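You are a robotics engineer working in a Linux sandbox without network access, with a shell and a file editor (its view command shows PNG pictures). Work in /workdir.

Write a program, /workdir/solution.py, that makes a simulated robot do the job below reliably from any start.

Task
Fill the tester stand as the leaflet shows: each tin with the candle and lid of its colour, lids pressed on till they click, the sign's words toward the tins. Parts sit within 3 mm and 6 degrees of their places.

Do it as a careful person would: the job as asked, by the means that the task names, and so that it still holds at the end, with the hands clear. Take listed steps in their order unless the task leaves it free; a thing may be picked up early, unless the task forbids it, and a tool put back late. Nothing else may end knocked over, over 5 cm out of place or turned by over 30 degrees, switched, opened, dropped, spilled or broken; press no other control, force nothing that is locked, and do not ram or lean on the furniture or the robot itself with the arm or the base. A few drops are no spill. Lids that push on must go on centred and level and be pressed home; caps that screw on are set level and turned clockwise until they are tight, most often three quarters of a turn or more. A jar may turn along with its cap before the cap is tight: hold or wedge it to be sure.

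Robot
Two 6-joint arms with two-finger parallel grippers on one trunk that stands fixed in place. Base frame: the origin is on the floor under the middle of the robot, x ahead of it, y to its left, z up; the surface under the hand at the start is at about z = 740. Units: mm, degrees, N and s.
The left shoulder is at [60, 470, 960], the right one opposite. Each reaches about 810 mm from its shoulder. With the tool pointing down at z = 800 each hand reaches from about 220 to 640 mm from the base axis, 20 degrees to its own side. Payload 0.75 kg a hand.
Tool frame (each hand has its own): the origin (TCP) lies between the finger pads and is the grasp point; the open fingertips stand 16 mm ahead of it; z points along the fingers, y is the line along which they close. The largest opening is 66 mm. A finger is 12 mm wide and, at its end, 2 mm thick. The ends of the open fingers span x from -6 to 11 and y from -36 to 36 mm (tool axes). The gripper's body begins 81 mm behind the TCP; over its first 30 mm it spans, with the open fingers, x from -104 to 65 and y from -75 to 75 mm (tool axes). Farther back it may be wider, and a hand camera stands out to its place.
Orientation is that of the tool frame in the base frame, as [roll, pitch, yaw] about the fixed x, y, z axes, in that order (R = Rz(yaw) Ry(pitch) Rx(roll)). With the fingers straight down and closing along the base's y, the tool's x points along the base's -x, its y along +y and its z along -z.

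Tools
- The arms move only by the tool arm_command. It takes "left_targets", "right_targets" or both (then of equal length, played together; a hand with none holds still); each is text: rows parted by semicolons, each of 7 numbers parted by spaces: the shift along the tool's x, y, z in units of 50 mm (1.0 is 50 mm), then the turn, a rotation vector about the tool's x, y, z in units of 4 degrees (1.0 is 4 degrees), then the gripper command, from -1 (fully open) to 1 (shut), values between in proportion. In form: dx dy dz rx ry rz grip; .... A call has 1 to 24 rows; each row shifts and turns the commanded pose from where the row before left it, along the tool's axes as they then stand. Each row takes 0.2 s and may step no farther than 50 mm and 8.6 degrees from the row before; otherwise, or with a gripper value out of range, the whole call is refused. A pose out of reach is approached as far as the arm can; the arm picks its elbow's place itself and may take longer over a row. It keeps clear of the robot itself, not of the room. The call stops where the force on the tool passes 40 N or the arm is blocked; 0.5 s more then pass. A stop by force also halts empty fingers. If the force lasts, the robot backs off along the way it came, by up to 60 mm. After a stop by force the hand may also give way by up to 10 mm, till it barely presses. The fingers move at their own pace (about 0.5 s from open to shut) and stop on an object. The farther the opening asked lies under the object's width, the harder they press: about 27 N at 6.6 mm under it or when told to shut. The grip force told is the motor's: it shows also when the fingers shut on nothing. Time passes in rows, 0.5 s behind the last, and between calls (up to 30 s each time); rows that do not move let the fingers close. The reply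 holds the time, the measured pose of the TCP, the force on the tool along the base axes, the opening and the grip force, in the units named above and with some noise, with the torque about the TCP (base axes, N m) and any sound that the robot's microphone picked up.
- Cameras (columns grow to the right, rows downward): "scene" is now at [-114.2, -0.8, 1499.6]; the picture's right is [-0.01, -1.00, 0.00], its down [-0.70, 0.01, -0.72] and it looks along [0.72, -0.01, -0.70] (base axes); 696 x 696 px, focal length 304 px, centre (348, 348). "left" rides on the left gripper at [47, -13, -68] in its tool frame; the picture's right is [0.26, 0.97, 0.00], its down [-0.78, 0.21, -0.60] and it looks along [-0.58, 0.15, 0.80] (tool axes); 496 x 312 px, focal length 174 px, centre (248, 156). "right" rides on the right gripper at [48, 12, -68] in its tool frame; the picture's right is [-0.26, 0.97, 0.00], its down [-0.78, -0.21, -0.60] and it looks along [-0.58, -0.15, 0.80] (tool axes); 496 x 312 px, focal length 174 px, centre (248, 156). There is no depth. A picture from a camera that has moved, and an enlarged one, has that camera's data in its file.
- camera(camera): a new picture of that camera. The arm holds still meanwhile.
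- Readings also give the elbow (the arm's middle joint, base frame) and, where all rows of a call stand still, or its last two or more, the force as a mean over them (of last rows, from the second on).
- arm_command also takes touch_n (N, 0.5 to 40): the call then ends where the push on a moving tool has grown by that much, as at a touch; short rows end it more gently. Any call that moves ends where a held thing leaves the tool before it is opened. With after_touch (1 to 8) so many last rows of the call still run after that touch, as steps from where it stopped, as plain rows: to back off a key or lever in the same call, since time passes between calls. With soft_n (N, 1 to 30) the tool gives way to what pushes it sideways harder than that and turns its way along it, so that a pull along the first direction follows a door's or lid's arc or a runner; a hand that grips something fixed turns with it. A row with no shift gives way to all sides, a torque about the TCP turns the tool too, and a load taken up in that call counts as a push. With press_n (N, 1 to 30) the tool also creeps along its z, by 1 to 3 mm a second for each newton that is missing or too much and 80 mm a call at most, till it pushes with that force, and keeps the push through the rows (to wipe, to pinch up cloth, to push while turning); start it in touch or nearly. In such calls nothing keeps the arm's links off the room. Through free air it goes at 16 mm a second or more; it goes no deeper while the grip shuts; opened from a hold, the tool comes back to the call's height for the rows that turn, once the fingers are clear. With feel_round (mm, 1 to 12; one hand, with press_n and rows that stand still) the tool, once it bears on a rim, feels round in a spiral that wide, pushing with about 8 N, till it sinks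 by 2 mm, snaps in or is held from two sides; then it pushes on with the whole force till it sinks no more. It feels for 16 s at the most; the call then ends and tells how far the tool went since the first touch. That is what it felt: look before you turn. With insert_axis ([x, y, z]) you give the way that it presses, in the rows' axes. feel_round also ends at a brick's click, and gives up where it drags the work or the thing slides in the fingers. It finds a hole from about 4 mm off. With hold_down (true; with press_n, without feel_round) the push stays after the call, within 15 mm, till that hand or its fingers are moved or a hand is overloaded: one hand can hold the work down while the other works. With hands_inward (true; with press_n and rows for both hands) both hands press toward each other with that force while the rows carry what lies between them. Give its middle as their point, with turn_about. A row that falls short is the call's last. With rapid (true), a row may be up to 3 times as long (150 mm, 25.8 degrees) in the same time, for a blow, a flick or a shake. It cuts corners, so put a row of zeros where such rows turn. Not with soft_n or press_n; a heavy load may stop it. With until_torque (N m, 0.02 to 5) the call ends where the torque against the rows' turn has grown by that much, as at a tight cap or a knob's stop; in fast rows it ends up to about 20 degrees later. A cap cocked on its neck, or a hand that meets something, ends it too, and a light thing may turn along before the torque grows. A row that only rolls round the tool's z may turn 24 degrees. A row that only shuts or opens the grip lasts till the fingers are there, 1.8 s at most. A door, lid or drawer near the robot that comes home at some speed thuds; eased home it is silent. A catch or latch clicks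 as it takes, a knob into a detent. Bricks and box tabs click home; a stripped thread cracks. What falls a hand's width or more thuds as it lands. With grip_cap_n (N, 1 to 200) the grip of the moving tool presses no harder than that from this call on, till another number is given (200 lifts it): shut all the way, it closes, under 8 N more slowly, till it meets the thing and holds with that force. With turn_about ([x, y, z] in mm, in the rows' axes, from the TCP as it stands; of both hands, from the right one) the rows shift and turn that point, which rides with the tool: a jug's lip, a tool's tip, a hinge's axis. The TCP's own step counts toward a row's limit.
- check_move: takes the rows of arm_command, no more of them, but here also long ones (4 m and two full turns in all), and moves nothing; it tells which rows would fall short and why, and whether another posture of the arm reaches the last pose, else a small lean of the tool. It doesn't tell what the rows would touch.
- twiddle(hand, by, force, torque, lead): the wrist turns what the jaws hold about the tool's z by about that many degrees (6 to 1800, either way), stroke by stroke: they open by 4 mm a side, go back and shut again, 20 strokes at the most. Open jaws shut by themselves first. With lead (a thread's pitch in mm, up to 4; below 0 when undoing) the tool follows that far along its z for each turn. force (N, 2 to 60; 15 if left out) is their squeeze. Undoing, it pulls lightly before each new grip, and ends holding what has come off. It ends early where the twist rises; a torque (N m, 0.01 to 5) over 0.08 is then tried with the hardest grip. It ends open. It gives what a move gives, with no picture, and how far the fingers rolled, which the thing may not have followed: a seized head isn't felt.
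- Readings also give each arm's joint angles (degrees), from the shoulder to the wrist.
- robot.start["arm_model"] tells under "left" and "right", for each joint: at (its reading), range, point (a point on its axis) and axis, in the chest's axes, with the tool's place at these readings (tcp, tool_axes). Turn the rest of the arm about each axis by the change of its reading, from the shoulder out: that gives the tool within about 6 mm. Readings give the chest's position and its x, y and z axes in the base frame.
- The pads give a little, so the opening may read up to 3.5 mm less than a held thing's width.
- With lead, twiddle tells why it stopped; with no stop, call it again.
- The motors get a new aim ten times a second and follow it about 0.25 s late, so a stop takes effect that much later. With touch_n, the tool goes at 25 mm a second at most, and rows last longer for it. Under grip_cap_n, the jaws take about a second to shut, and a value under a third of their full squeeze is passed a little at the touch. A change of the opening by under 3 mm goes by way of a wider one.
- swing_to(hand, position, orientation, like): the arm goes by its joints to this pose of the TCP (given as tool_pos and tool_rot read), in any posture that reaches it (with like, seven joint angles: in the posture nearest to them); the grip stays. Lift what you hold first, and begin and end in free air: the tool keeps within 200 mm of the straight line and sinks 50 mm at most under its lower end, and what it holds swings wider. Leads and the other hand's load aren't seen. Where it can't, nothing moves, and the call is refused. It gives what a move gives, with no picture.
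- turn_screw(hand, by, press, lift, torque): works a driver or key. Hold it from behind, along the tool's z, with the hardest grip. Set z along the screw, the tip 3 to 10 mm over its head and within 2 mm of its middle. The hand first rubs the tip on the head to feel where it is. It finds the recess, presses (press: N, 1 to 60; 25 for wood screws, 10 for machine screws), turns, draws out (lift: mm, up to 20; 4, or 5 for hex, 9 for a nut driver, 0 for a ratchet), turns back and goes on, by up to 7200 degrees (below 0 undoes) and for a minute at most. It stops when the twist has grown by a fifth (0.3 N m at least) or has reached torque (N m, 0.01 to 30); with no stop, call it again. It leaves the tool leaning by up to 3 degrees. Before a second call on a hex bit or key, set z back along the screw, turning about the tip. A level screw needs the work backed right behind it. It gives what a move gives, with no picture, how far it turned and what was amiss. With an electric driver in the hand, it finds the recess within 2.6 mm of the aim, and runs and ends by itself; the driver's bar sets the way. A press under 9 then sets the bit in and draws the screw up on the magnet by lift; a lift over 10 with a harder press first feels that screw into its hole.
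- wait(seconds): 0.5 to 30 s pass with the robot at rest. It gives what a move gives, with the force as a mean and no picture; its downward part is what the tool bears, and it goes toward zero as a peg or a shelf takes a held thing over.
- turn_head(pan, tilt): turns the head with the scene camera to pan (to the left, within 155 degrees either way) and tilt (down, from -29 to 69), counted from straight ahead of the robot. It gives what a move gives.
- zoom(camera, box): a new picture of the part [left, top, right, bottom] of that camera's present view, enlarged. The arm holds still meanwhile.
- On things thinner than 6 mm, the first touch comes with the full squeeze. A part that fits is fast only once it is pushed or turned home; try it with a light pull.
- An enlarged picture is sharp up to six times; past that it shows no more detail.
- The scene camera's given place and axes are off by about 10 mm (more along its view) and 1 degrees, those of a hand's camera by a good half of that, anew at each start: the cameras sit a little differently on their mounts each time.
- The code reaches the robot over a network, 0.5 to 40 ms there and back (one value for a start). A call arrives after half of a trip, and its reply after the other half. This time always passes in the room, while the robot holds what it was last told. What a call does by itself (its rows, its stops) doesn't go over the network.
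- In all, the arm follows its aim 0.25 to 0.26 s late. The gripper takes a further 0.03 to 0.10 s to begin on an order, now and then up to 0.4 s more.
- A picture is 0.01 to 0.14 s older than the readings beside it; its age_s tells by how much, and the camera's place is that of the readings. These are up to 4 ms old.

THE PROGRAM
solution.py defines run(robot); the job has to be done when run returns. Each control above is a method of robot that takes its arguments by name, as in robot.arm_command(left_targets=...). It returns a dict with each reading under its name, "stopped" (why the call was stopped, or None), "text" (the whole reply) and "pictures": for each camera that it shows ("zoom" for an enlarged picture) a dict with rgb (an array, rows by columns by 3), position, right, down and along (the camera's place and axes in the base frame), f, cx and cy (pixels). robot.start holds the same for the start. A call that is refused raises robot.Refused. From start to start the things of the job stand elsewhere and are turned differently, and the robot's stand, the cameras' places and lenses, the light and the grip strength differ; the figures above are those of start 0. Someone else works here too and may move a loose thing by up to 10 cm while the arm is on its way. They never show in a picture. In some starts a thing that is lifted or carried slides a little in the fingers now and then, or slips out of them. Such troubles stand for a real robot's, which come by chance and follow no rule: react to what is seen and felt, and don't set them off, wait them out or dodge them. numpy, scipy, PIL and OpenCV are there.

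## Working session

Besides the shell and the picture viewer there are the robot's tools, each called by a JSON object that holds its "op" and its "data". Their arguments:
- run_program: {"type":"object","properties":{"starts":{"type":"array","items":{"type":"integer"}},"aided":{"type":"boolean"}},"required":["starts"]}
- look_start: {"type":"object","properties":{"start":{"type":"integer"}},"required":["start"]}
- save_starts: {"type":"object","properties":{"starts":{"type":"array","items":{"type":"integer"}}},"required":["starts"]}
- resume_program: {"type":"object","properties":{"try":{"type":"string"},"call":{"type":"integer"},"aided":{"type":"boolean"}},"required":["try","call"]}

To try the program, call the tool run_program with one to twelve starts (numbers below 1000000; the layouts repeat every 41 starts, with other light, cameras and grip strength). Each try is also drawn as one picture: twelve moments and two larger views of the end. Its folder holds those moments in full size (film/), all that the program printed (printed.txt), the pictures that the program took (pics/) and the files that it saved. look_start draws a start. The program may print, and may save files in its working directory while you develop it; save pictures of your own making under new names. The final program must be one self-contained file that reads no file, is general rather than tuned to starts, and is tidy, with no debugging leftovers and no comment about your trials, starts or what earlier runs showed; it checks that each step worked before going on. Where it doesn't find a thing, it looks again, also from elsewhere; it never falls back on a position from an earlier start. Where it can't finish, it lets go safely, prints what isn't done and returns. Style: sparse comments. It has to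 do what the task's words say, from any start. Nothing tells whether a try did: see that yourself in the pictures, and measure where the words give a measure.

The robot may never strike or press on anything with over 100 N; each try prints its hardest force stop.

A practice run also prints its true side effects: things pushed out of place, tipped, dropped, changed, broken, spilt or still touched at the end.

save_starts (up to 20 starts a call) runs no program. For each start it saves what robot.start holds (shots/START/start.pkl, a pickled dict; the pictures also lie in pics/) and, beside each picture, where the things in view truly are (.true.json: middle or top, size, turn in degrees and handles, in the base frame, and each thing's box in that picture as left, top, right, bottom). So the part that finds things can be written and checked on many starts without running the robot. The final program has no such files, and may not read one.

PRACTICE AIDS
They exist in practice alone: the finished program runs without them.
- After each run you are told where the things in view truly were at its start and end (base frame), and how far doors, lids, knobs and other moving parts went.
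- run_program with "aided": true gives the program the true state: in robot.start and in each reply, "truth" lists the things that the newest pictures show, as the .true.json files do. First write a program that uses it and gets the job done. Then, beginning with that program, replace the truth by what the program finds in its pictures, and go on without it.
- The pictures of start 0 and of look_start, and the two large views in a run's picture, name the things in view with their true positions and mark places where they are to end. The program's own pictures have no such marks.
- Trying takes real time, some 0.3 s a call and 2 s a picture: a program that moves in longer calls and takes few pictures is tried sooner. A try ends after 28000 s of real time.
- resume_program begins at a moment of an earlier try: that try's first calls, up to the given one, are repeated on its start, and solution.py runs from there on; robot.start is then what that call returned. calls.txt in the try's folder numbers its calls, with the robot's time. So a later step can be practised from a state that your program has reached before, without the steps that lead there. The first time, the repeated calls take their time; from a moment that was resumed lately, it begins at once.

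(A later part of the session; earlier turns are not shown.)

View /workdir/dev/m.png

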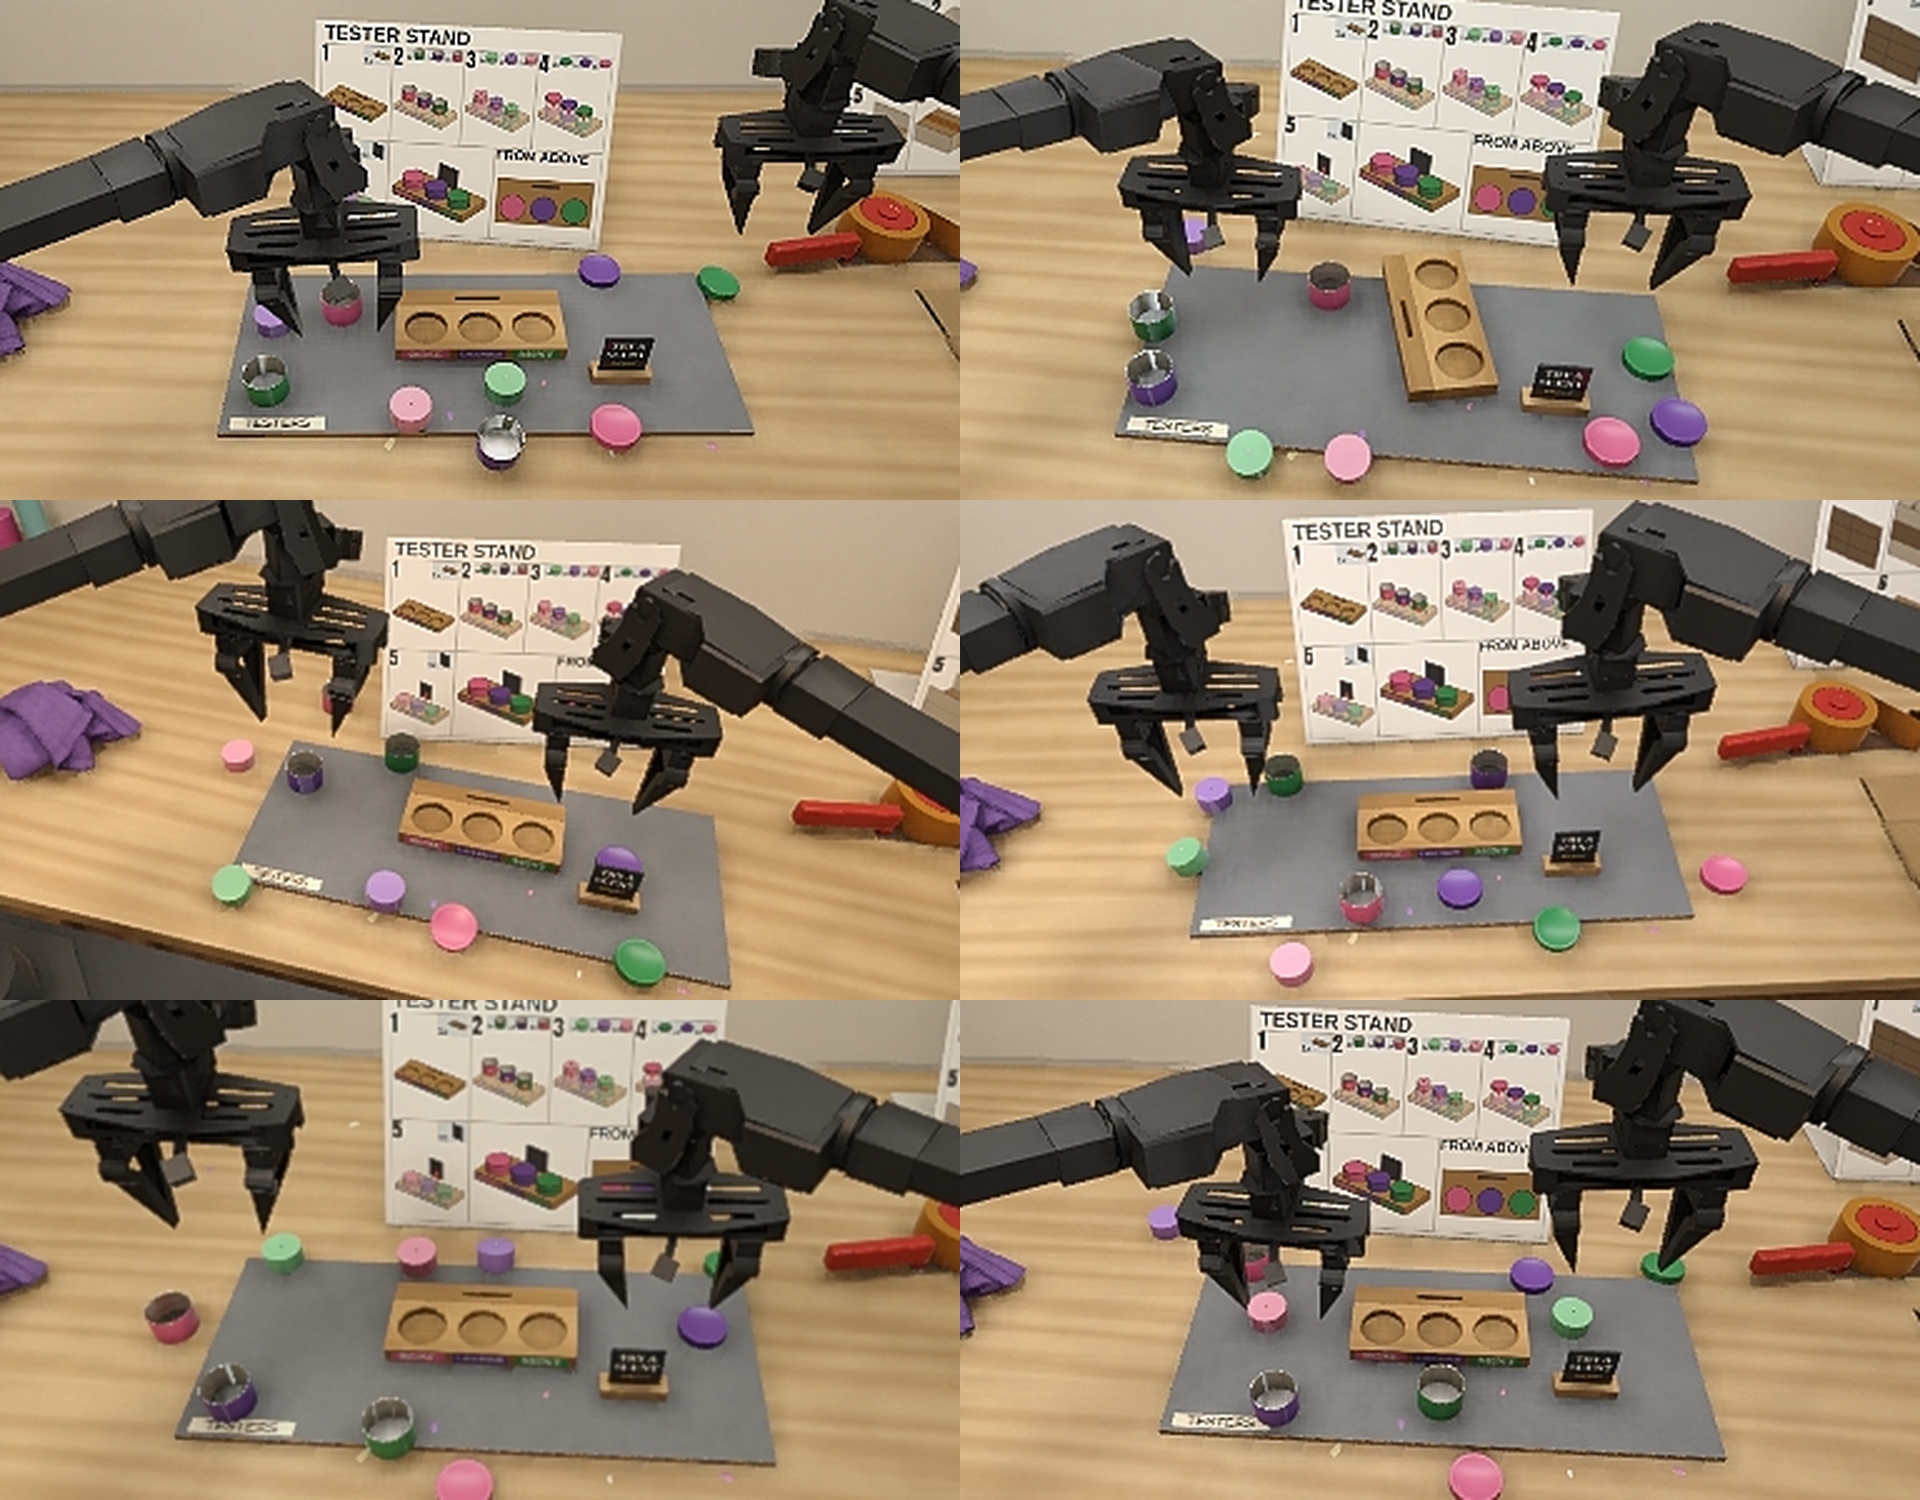

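```bash
cd /workdir; python3 -c "
import json,pickle
for s in range(10,31):
    T={}
    for c in ('scene','left','right'):
        t=json.load(open(f'shots/{s}/pics/000_{c}.true.json'))
        for x in t['things']: T[x['name']]=x
    d=pickle.load(open(f'shots/{s}/start.pkl','rb'))
    print('---',s, d['head pan, tilt'], d['pictures']['scene']['f'], d['pictures']['left']['f'],d['pictures']['right']['f'], d['pictures']['scene']['position'], d['chest position'])
    o=[]
    for n,x in T.items():
        if 'size' not in x: o.append(str(x)); continue
        n=n.replace(' tester','')
        o.append('%s %s%s%s'%(n,[int(v) for v in x['centre']],' y%d'%x['yaw'] if n.split()[0] not in ('pink','purple','green') else '',' t%d'%x['tilt'] if x['tilt'] else ''))
    print('; '.join(o))
"
```

```text
--- 10 [-2.3, 55.5] 322.3 173.6 173.6 [-126.9   -3.2 1482.6] [-0.1, 0.0, 959.9]
tester stand [537, 2, 761] y-90; pink tin [506, 298, 767]; pink candle [398, 145, 764]; purple tin [578, 328, 764] t14; purple candle [481, 152, 764]; green tin [721, 254, 758]; green candle [398, 242, 764]; scent sign [463, -166, 786] y-90; pink lid [442, 9, 755]; purple lid [377, -86, 754] t16; green lid [561, -314, 754] t16; grey kit board [512, 2, 752] y-90; {'name': 'purple t-shirt', 'centre': [565.0, 652.0, 773.0], 'corners': [[484.0, 590.0, 777.0], [613.0, 530.0, 752.0], [679.0, 701.0, 742.0], [498.0, 747.0, 749.0]], 'top_z': 832.0, 'own_corners': [[539.0, 608.0, 775.0], [530.0, 631.0, 741.0], [572.0, 692.0, 741.0], [590.0, 535.0, 751.0]], 'lies_open': 0.18, 'neck': [628.0, 645.0, 742.0]}
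--- 11 [-10.5, 47.3] 321.2 173.6 173.6 [-118.9  -16.3 1494.6] [-0.1, -0.1, 959.9]
tester stand [417, -55, 760] y-3 t1; pink tin [602, 2, 767]; pink candle [469, 263, 760] t12; purple tin [344, 241, 758]; purple candle [531, 131, 764]; green tin [640, 257, 763] t14; green candle [344, 66, 755]; scent sign [465, -238, 786] y-90; pink lid [504, -480, 746]; purple lid [630, -221, 755]; green lid [632, -127, 755]; grey kit board [515, -70, 752] y-90
--- 12 [-12.5, 45.3] 300.6 173.6 173.6 [-117.5  -19.8 1497.9] [0.1, 0.0, 960.1]
tester stand [556, -174, 761] y80; pink tin [503, 39, 767]; pink candle [297, 178, 755]; purple tin [501, 295, 758]; purple candle [588, 132, 764]; green tin [414, -21, 767]; green candle [337, 50, 763] t24; scent sign [426, -296, 786] y-89; pink lid [343, -328, 754] t17; purple lid [375, -192, 755]; green lid [383, -451, 753] t13; grey kit board [475, -128, 752] y-89
--- 13 [4.2, 58.2] 313.3 173.6 173.6 [-130.6    5.5 1478.9] [-0.0, 0.2, 960.0]
tester stand [525, -30, 761] y59; pink tin [308, 279, 758]; pink candle [479, 312, 760] t13; purple tin [352, 109, 767]; purple candle [297, 19, 755]; green tin [404, 224, 767]; green candle [575, 150, 764]; scent sign [415, -188, 786] y-90; pink lid [387, -48, 755]; purple lid [328, -178, 754] t15; green lid [597, -265, 755] t19; grey kit board [465, -20, 752] y-90
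--- 14 [2.1, 51.0] 345.7 173.6 173.6 [-121.4    3.1 1489.1] [0.2, -0.0, 960.1]
tester stand [501, -42, 761] y31; pink tin [498, 222, 767]; pink candle [371, 176, 764]; purple tin [463, 140, 767]; purple candle [665, 355, 755]; green tin [517, 434, 758]; green candle [314, 96, 760] t13; scent sign [415, -188, 786] y-90; pink lid [452, -379, 746]; purple lid [368, -296, 755]; green lid [332, -87, 755] t18; grey kit board [465, -20, 752] y-90
--- 15 [-0.6, 49.5] 286.2 173.6 173.6 [-1.1970e+02 -9.0000e-01  1.4914e+03] [0.1, 0.1, 960.0]
tester stand [468, 34, 761] y-91; pink tin [329, 103, 767]; pink candle [400, 364, 760] t14; purple tin [297, 259, 763] t12; purple candle [573, 142, 764]; green tin [392, 272, 767]; green candle [541, 290, 764]; scent sign [390, -133, 786] y-91; pink lid [565, -279, 751] t11; purple lid [330, -100, 755]; green lid [388, -355, 746]; grey kit board [443, 34, 752] y-91; tester stand leaflet [775, -27, 873] y-75
--- 16 [7.1, 55.4] 355.8 173.6 173.6 [-127.4    9.9 1482.6] [-0.0, 0.0, 959.8]
tester stand [546, 60, 761] y-81; pink tin [567, 234, 767]; pink candle [335, 131, 763] t26; purple tin [570, 459, 758]; purple candle [415, 162, 764]; green tin [408, 300, 767]; green candle [428, 69, 764]; scent sign [410, -95, 786] y-93; pink lid [481, -178, 755]; purple lid [317, 40, 752] t11; green lid [315, -118, 752] t12; grey kit board [468, 70, 752] y-93
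--- 17 [-9.2, 50.7] 287.1 173.6 173.6 [-122.2  -13.8 1489.5] [-0.0, -0.0, 959.8]
tester stand [463, 30, 761] y-166; pink tin [517, -176, 767]; pink candle [293, 138, 755]; purple tin [542, 265, 767]; purple candle [567, 173, 764]; green tin [348, 226, 767]; green candle [725, 272, 755]; scent sign [415, -188, 786] y-90; pink lid [489, -274, 755]; purple lid [357, -209, 755]; green lid [341, -88, 755]; grey kit board [465, -20, 752] y-90
--- 18 [-10.3, 60.0] 327.4 173.6 173.6 [-134.1  -13.3 1476.4] [-0.1, 0.0, 959.8]
tester stand [535, -76, 761] y107; pink tin [460, 103, 767]; pink candle [300, -17, 755]; purple tin [550, 203, 764] t16; purple candle [390, -49, 764]; green tin [361, -134, 767]; green candle [341, 104, 764]; scent sign [415, -288, 786] y-90; pink lid [299, -255, 746]; purple lid [524, -322, 755]; green lid [532, -434, 754] t17; grey kit board [465, -120, 752] y-90
--- 19 [-0.8, 45.4] 357.1 173.6 173.6 [-1.1460e+02 -1.3000e+00  1.4967e+03] [-0.0, -0.1, 959.9]
tester stand [490, -20, 761] y-90; pink tin [590, 133, 767]; pink candle [327, 267, 762] t22; purple tin [460, 199, 767]; purple candle [506, 388, 755]; green tin [339, 151, 767]; green candle [295, 68, 755]; scent sign [415, -188, 786] y-90; pink lid [367, -310, 755]; purple lid [371, -31, 755]; green lid [338, -192, 755]; grey kit board [465, -20, 752] y-90
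--- 20 [3.6, 47.8] 361.0 173.6 173.6 [-118.     5.6 1493.9] [0.0, 0.0, 959.8]
tester stand [550, -8, 761] y21; pink tin [657, 158, 764] t16; pink candle [625, 287, 764]; purple tin [361, 218, 763] t11; purple candle [495, 456, 755]; green tin [525, 263, 767]; green candle [336, 59, 755]; scent sign [465, -138, 786] y-90; pink lid [469, -211, 755]; purple lid [536, 132, 755]; green lid [516, -366, 746]; grey kit board [515, 30, 752] y-90
--- 21 [4.7, 53.4] 342.2 173.6 173.6 [-124.5    6.8 1485.6] [-0.1, -0.1, 959.9]
tester stand [475, 22, 761] y103; pink tin [490, 330, 767]; pink candle [299, 293, 764]; purple tin [385, 387, 763] t13; purple candle [596, 311, 755]; green tin [401, 312, 767]; green candle [284, 93, 764]; scent sign [359, -109, 786] y-89; pink lid [480, -184, 755]; purple lid [309, 1, 755]; green lid [350, -332, 746]; grey kit board [406, 60, 752] y-89; tester stand leaflet [688, -23, 873] y-84
--- 22 [7.8, 49.1] 320.2 173.6 173.6 [-120.1   11.9 1492. ] [0.0, 0.0, 959.9]
tester stand [446, 122, 761] y6; pink tin [322, 404, 763] t13; pink candle [306, 304, 755]; purple tin [516, 260, 767]; purple candle [588, 338, 764]; green tin [493, 366, 767]; green candle [506, 8, 764]; scent sign [415, -88, 786] y-90; pink lid [337, -104, 755]; purple lid [570, -90, 755]; green lid [591, -244, 751] t10; grey kit board [465, 80, 752] y-90; tester stand leaflet [769, 39, 873] y-81
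--- 23 [-1.6, 46.2] 302.6 173.6 173.6 [-116.2   -2.5 1496.5] [0.1, 0.1, 960.1]
tester stand [371, -150, 758] y-105 t7; pink tin [610, -34, 767]; pink candle [347, 272, 755]; purple tin [610, 61, 767]; purple candle [407, 354, 761] t16; green tin [609, 174, 767]; green candle [724, 316, 755]; scent sign [465, -138, 786] y-90; pink lid [579, -269, 755]; purple lid [516, -131, 755]; green lid [412, 30, 755]; grey kit board [515, 30, 752] y-90
--- 24 [3.5, 55.7] 277.9 173.6 173.6 [-127.2    4.8 1482.2] [-0.0, 0.0, 960.0]
tester stand [540, 30, 761] y-90; pink tin [340, 200, 758]; pink candle [448, 210, 764]; purple tin [606, 357, 763] t14; purple candle [406, 71, 764]; green tin [510, 410, 758]; green candle [624, 203, 764]; scent sign [465, -138, 786] y-90; pink lid [423, -44, 755]; purple lid [479, -224, 755]; green lid [611, -244, 755]; grey kit board [515, 30, 752] y-90
--- 25 [0.5, 55.3] 260.8 173.6 173.6 [-1.2670e+02  6.0000e-01  1.4828e+03] [0.0, 0.0, 960.0]
tester stand [427, -117, 761] y-90; pink tin [470, 55, 767]; pink candle [460, 178, 764]; purple tin [293, -55, 767]; purple candle [381, 42, 764]; green tin [557, 257, 758]; green candle [362, 214, 760] t13; scent sign [353, -285, 786] y-90; pink lid [502, -287, 755]; purple lid [279, -246, 755]; green lid [337, -400, 755]; grey kit board [402, -117, 752] y-90
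--- 26 [3.3, 58.4] 297.9 173.6 173.6 [-130.8    4.4 1478.6] [0.1, 0.2, 960.1]
tester stand [526, 24, 761] y89; pink tin [410, 340, 758]; pink candle [528, 196, 764]; purple tin [321, 42, 764] t15; purple candle [394, 134, 764]; green tin [297, 326, 758]; green candle [292, 181, 755]; scent sign [415, -188, 786] y-90; pink lid [555, -181, 755]; purple lid [319, -45, 752] t12; green lid [577, -349, 751] t11; grey kit board [465, -20, 752] y-90; tester stand leaflet [740, -48, 873] y-96
--- 27 [-3.6, 50.8] 325.7 173.6 173.6 [-121.3   -5.3 1489.4] [0.0, -0.2, 960.1]
tester stand [534, -117, 761] y-77; pink tin [406, 151, 767]; pink candle [664, 316, 755]; purple tin [520, 327, 758]; purple candle [350, -58, 764]; green tin [318, -187, 763] t14; green candle [294, 88, 755]; scent sign [415, -238, 786] y-90; pink lid [447, -358, 755]; purple lid [353, -346, 755]; green lid [583, -345, 755]; grey kit board [465, -70, 752] y-90
--- 28 [-6.1, 59.5] 265.5 173.6 173.6 [-132.6   -8.  1477.1] [-0.0, -0.0, 960.2]
tester stand [523, -127, 761] y-91; pink tin [349, 74, 763] t12; pink candle [601, 32, 764]; purple tin [621, -75, 767]; purple candle [592, 181, 764]; green tin [448, 192, 766] t21; green candle [344, -216, 760] t13; scent sign [445, -293, 786] y-91; pink lid [521, -386, 755]; purple lid [395, -28, 755]; green lid [394, -354, 755]; grey kit board [498, -126, 752] y-91
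--- 29 [-3.8, 49.5] 302.3 173.6 173.6 [-119.9   -5.8 1491.3] [0.0, 0.0, 960.0]
tester stand [481, 60, 761] y-2; pink tin [316, 166, 763] t13; pink candle [383, 309, 760] t14; purple tin [467, 297, 766] t22; purple candle [485, 165, 764]; green tin [352, -64, 767]; green candle [320, 81, 761] t15; scent sign [415, -188, 786] y-90; pink lid [420, -388, 746]; purple lid [327, -188, 753] t15; green lid [412, -278, 755]; grey kit board [465, -20, 752] y-90; tester stand leaflet [729, -16, 873] y-85
--- 30 [3.1, 53.9] 288.2 173.6 173.6 [-125.     4.5 1484.9] [-0.0, -0.0, 960.0]
tester stand [442, 7, 761] y-31; pink tin [553, 141, 767]; pink candle [589, 241, 764]; purple tin [499, 283, 767]; purple candle [379, 330, 755]; green tin [312, 215, 763] t12; green candle [471, 143, 764]; scent sign [404, -192, 786] y-91; pink lid [738, -282, 746]; purple lid [578, -148, 755]; green lid [345, -208, 755]; grey kit board [458, -25, 752] y-91; tester stand leaflet [739, 84, 873] y-91
```

```bash
cd /workdir; python3 -c "
from PIL import Image
import json
W=Image.new('RGB',(1920,1650))
for k,i in enumerate(range(6,21)):
    im=Image.open(f'shots/{i}/pics/000_scene.png')
    t=json.load(open(f'shots/{i}/pics/000_scene.true.json'))
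    b=[x for x in t['things'] if x['name']=='grey kit board'][0]['box']; cx=(b[0]+b[2])//2; cy=(b[1]+b[3])//2
    W.paste(im.crop((cx-192,cy-130,cx+192,cy+68)).resize((640,330),Image.LANCZOS),((k%3)*640,(k//3)*330))
W.save('dev/m.png')
"
```

```text
(no output)
```

View /workdir/dev/m.png

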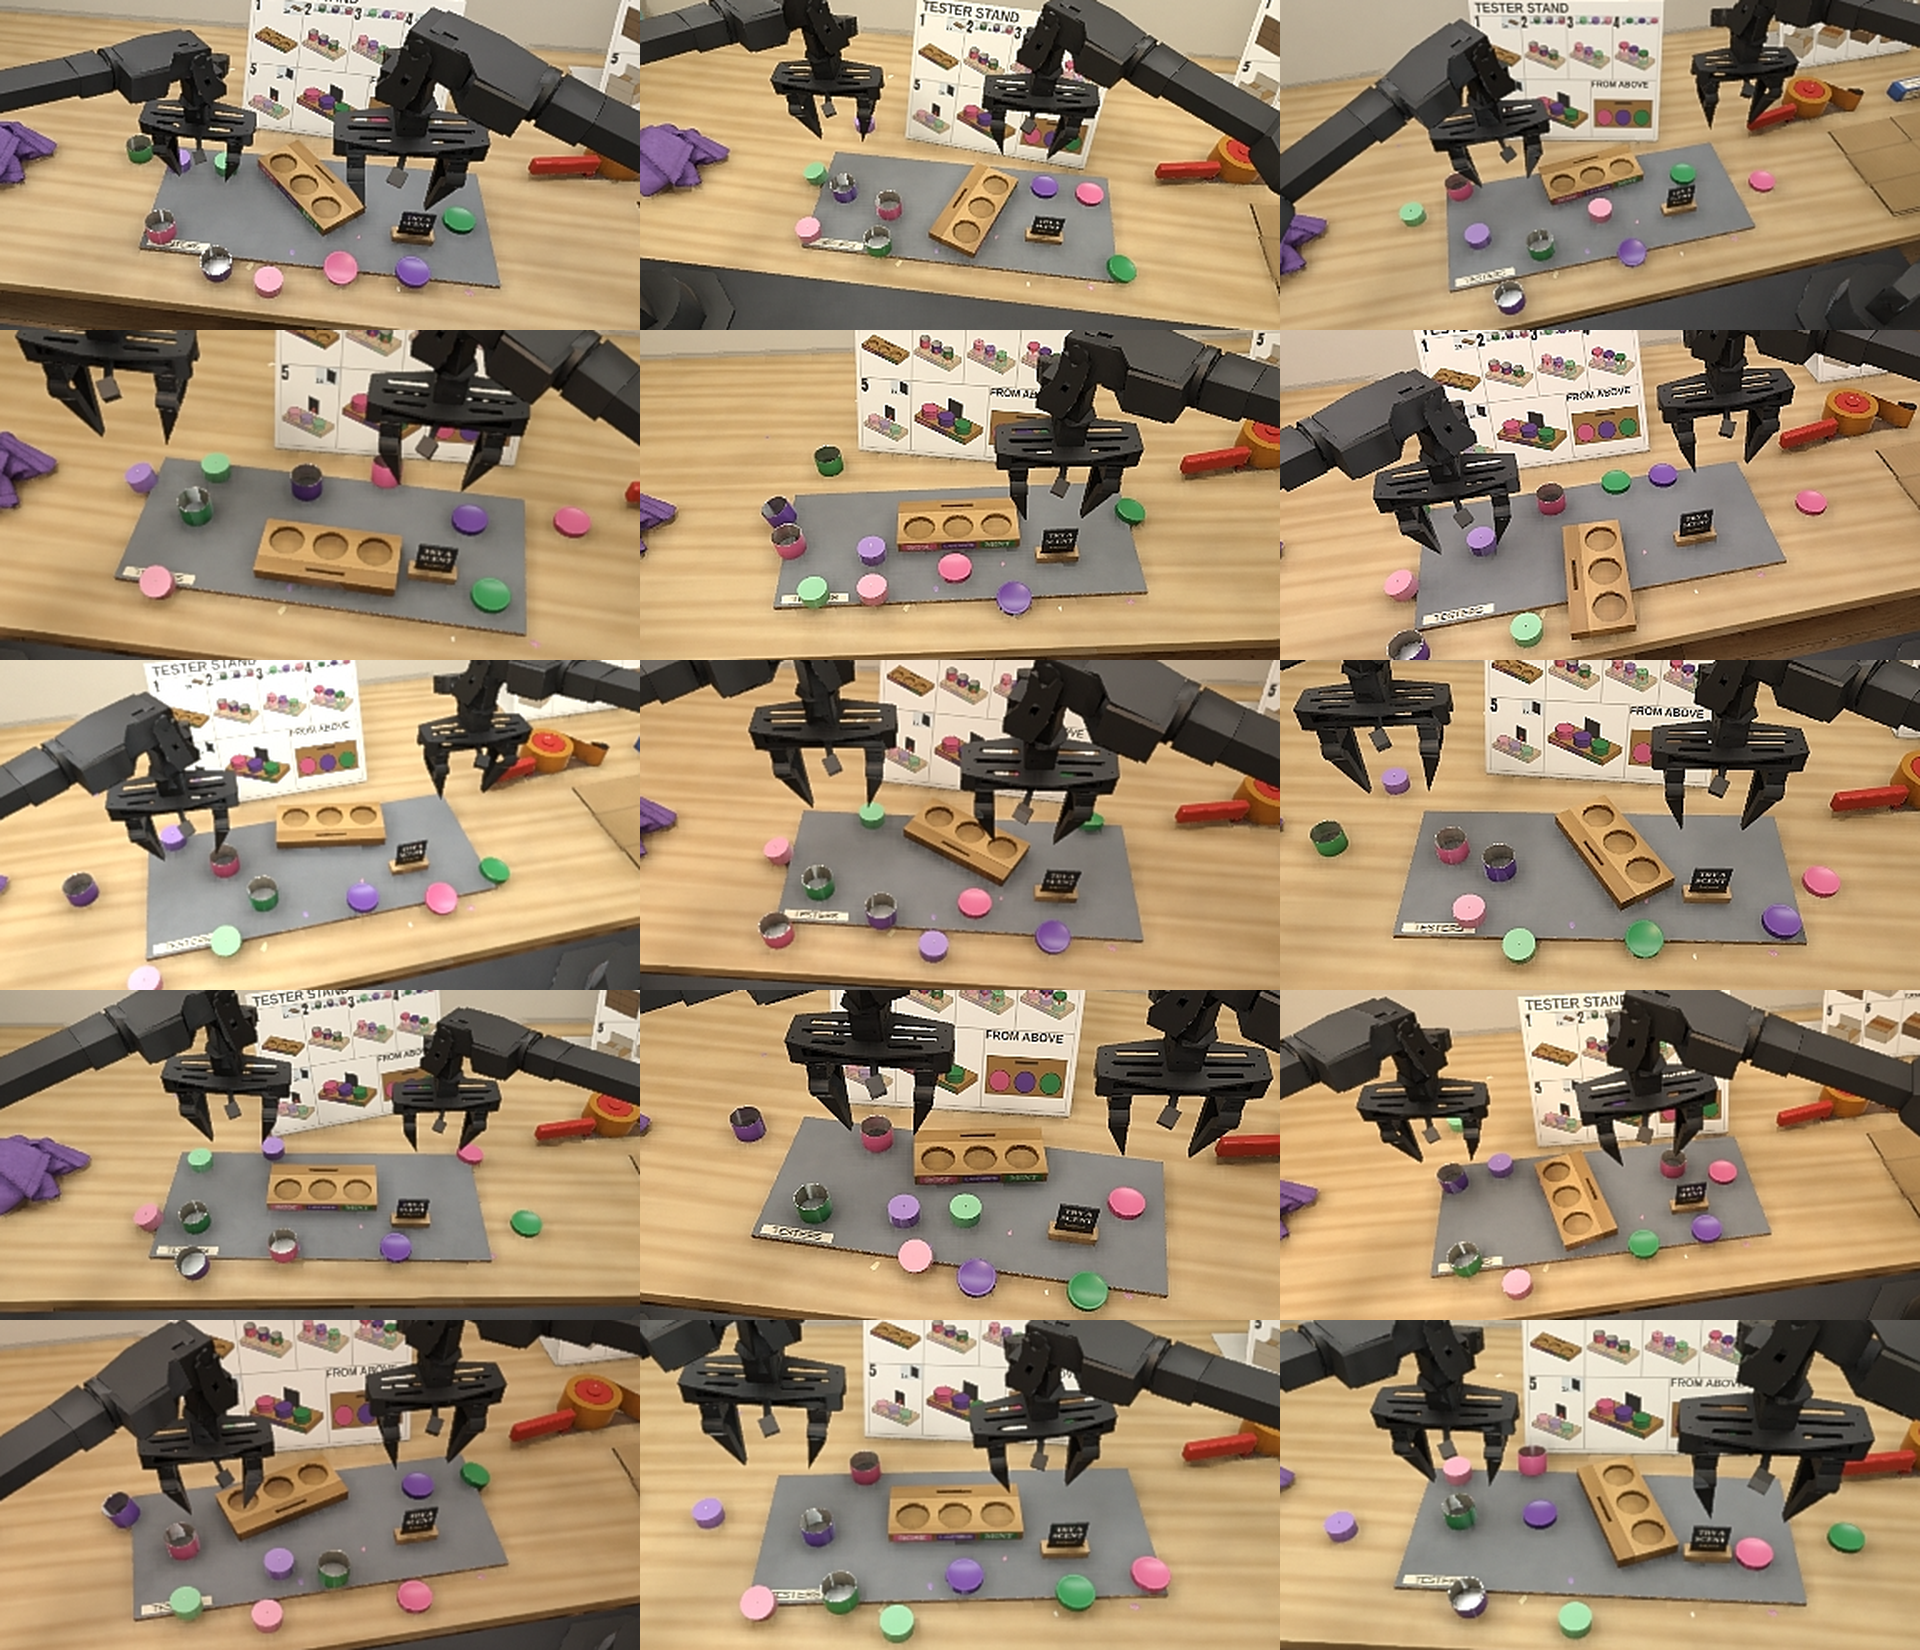

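```bash
cd /workdir; cat > solution.py <<'EOF'
import numpy as np, pickle, time
def show(r, tag=''):
    print(tag, {k:v for k,v in r.items() if k not in ('pictures','text','truth','arm_model')}, list(r.get('pictures',{})))
def run(robot):
    s=robot.start
    print(dir(robot))
    print(s.get('truth'))
    r=robot.arm_command(left_targets='; '.join(['0 0.8 0 0 0 0 -1']*9), right_targets='; '.join(['0 -0.4 0 0 0 0 -1']*9))
    show(r); print(r['text'])
    for i in range(3):
        r=robot.arm_command(left_targets='0 0 0 0 0 0 -1'); show(r)
    r=robot.camera(camera='scene'); show(r)
    print(r.get('truth'))
    for box in ([300,235,430,365],[330,330,420,420],[400,350,470,420],[330,380,400,450],[270,345,340,415],[400,320,490,410]):
        r=robot.zoom(camera='scene',box=box); show(r)
        p=r['pictures']['zoom']; print({k:(v if k!='rgb' else v.shape) for k,v in p.items()})
    r=robot.zoom(camera='left',box=[150,50,350,200]); p=r['pictures']['zoom']; print({k:(v if k!='rgb' else v.shape) for k,v in p.items()})
    r=robot.zoom(camera='left',box=[0,0,496,312]); p=r['pictures']['zoom']; print({k:(v if k!='rgb' else v.shape) for k,v in p.items()})
    print(r['text'])
    r=robot.check_move(left_targets='0 -20 3 0 0 0 -1'); show(r); print(r['text'])
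    r=robot.wait(seconds=1); show(r); print(r['text'])
EOF
```

```text
(no output)
```

{"op": "run_program", "data": {"starts": [0], "aided": true}}

```text
start 0: the program ran to its end; ended at 6 s after 15 calls; force stops 0; side effects: none; picture: runs/003_start0/film.png
truly, at the start (base frame, mm): tester stand middle [540.0, -70.0, 761.0], turned -90.0 degrees; pink tester tin middle [573.0, 108.0, 767.0], turned 111.0 degrees; pink tester candle middle [408.0, 17.0, 764.0], turned -32.0 degrees; purple tester tin middle [362.0, -82.0, 763.0], turned -15.0 degrees; purple tester candle middle [550.0, 195.0, 764.0], turned -101.0 degrees; green tester tin middle [446.0, 189.0, 767.0], turned 72.0 degrees; green tester candle middle [444.0, -95.0, 764.0], turned 9.0 degrees; scent sign middle [465.0, -238.0, 786.0], turned -90.0 degrees; pink tester lid middle [388.0, -218.0, 755.0], turned 96.0 degrees; purple tester lid middle [643.0, -244.0, 755.0], turned 69.0 degrees; green tester lid middle [623.0, -404.0, 751.0], turned 121.0 degrees; grey kit board middle [515.0, -70.0, 752.0], turned -90.0 degrees
truly, at the end (base frame, mm): tester stand middle [540.0, -70.0, 761.0], turned -90.0 degrees; pink tester tin middle [573.0, 108.0, 767.0], turned 111.0 degrees; pink tester candle middle [408.0, 17.0, 764.0], turned -32.0 degrees; purple tester tin middle [362.0, -82.0, 763.0], turned -15.0 degrees; purple tester candle middle [550.0, 195.0, 764.0], turned -101.0 degrees; green tester tin middle [446.0, 189.0, 767.0], turned 72.0 degrees; green tester candle middle [444.0, -95.0, 764.0], turned 9.0 degrees; scent sign middle [465.0, -238.0, 786.0], turned -90.0 degrees; pink tester lid middle [388.0, -218.0, 755.0], turned 96.0 degrees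; purple tester lid middle [643.0, -244.0, 755.0], turned 69.0 degrees; green tester lid middle [623.0, -404.0, 751.0], turned 121.0 degrees; purple t-shirt middle [565.0, 602.0, 773.0], its own corners (two of the hem, then the upper outer ends) [[539.0, 558.0, 775.0], [530.0, 581.0, 741.0], [572.0, 642.0, 741.0], [590.0, 485.0, 751.0]], the middle of its top edge [628.0, 595.0, 742.0], 18% lying open; brown shipping carton left wall middle [480.0, -760.0, 749.0], turned to 2.0 degrees (shut 90.0, open 0.0); brown shipping carton left bottom flap middle [390.0, -760.0, 749.0], turned to 0.0 degrees (shut 90.0, open 0.0); brown shipping carton left top flap middle [570.0, -760.0, 749.0], turned to 0.0 degrees (shut 90.0, open 0.0); red tape gun middle [704.0, -629.0, 769.0], turned -80.0 degrees
truly, parts that move: brown shipping carton left wall turns from 90 (shut) to 0 (open) degrees: 2 at the start, 2 to 2 on the way, 2 at the end; brown shipping carton left bottom flap turns from 90 (shut) to 0 (open) degrees: 0 at the start, 0 to 0 on the way, 0 at the end; brown shipping carton left top flap turns from 90 (shut) to 0 (open) degrees: 0 at the start, 0 to 0 on the way, 0 at the end
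: array([-2.542e-01,  9.672e-01,  6.000e-04]), 'down': array([0.786 , 0.2061, 0.5828]), 'along': array([ 0.5635,  0.1487, -0.8126]), 'f': 361.1, 'cx': 243.8, 'cy': 220.5, 'age_s': 0.029, 'rgb': (312, 496, 3)}
{'position': array([ 297. ,  430.5, 1072. ]), 'right': array([-2.542e-01,  9.672e-01,  6.000e-04]), 'down': array([0.786 , 0.2062, 0.5828]), 'along': array([ 0.5635,  0.1487, -0.8126]), 'f': 173.6, 'cx': 248.0, 'cy': 156.0, 'age_s': 0.039, 'rgb': (312, 496, 3)}
1.00 times; it has an f, cx and cy of its own
 {'stopped': None, 'left hand would fall short': 'row 1 (row 1: the arm is stretched; short by 528.0 mm and 0.0 degrees; no clear posture reaches the last pose from here)'} []
left hand would fall short: row 1 (row 1: the arm is stretched; short by 528.0 mm and 0.0 degrees; no clear posture reaches the last pose from here)
 {'stopped': None, 'clock': 6.1, 'left_tool_pos': [342.9, 443.0, 1003.0], 'left_tool_rot': [-179.8, -1.0, 179.9], 'left_ft_force': [4.4, -0.8, 0.8], 'left_mean force': [4.02, -0.57, 0.43], 'left_moment': [0.08, -0.01, -0.01], 'left_finger_gap': 66.1, 'left_grasp_force': 0.0, 'left_joint angles': [5.2, -12.3, 0.0, 114.4, 0.3, 78.9, 5.1], 'left_elbow': [56.1, 472.2, 1262.5], 'right_tool_pos': [447.5, -515.6, 1015.9], 'right_tool_rot': [179.6, -1.4, 179.9], 'right_ft_force': [-1.0, 0.6, -2.0], 'right_mean force': [-0.98, 0.18, -1.79], 'right_moment': [-0.06, -0.02, -0.02], 'right_finger_gap': 66.1, 'right_grasp_force': 0.0, 'right_joint angles': [-6.9, 7.3, 0.0, 89.3, 0.3, 84.8, -6.9], 'right_elbow': [156.1, -483.5, 1252.1], 'chest position': [-0.0, -0.0, 960.0], 'chest axes': [[1.0, 0.0, 0.0], [0.0, 1.0, 0.0], [0.0, 0.0, 1.0]], 'head pan, tilt': [-0.5, 44.2]} []
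clock: 6.1
left_tool_pos: [342.9, 443.0, 1003.0]
left_tool_rot: [-179.8, -1.0, 179.9]
left_ft_force: [4.4, -0.8, 0.8]
left_mean force: [4.02, -0.57, 0.43]
left_moment: [0.08, -0.01, -0.01]
left_finger_gap: 66.1
left_grasp_force: 0.0
left_joint angles: [5.2, -12.3, 0.0, 114.4, 0.3, 78.9, 5.1]
left_elbow: [56.1, 472.2, 1262.5]
right_tool_pos: [447.5, -515.6, 1015.9]
right_tool_rot: [179.6, -1.4, 179.9]
right_ft_force: [-1.0, 0.6, -2.0]
right_mean force: [-0.98, 0.18, -1.79]
right_moment: [-0.06, -0.02, -0.02]
right_finger_gap: 66.1
right_grasp_force: 0.0
right_joint angles: [-6.9, 7.3, 0.0, 89.3, 0.3, 84.8, -6.9]
right_elbow: [156.1, -483.5, 1252.1]
chest position: [-0.0, -0.0, 960.0]
chest axes: [[1.0, 0.0, 0.0], [0.0, 1.0, 0.0], [0.0, 0.0, 1.0]]
head pan, tilt: [-0.5, 44.2]
```

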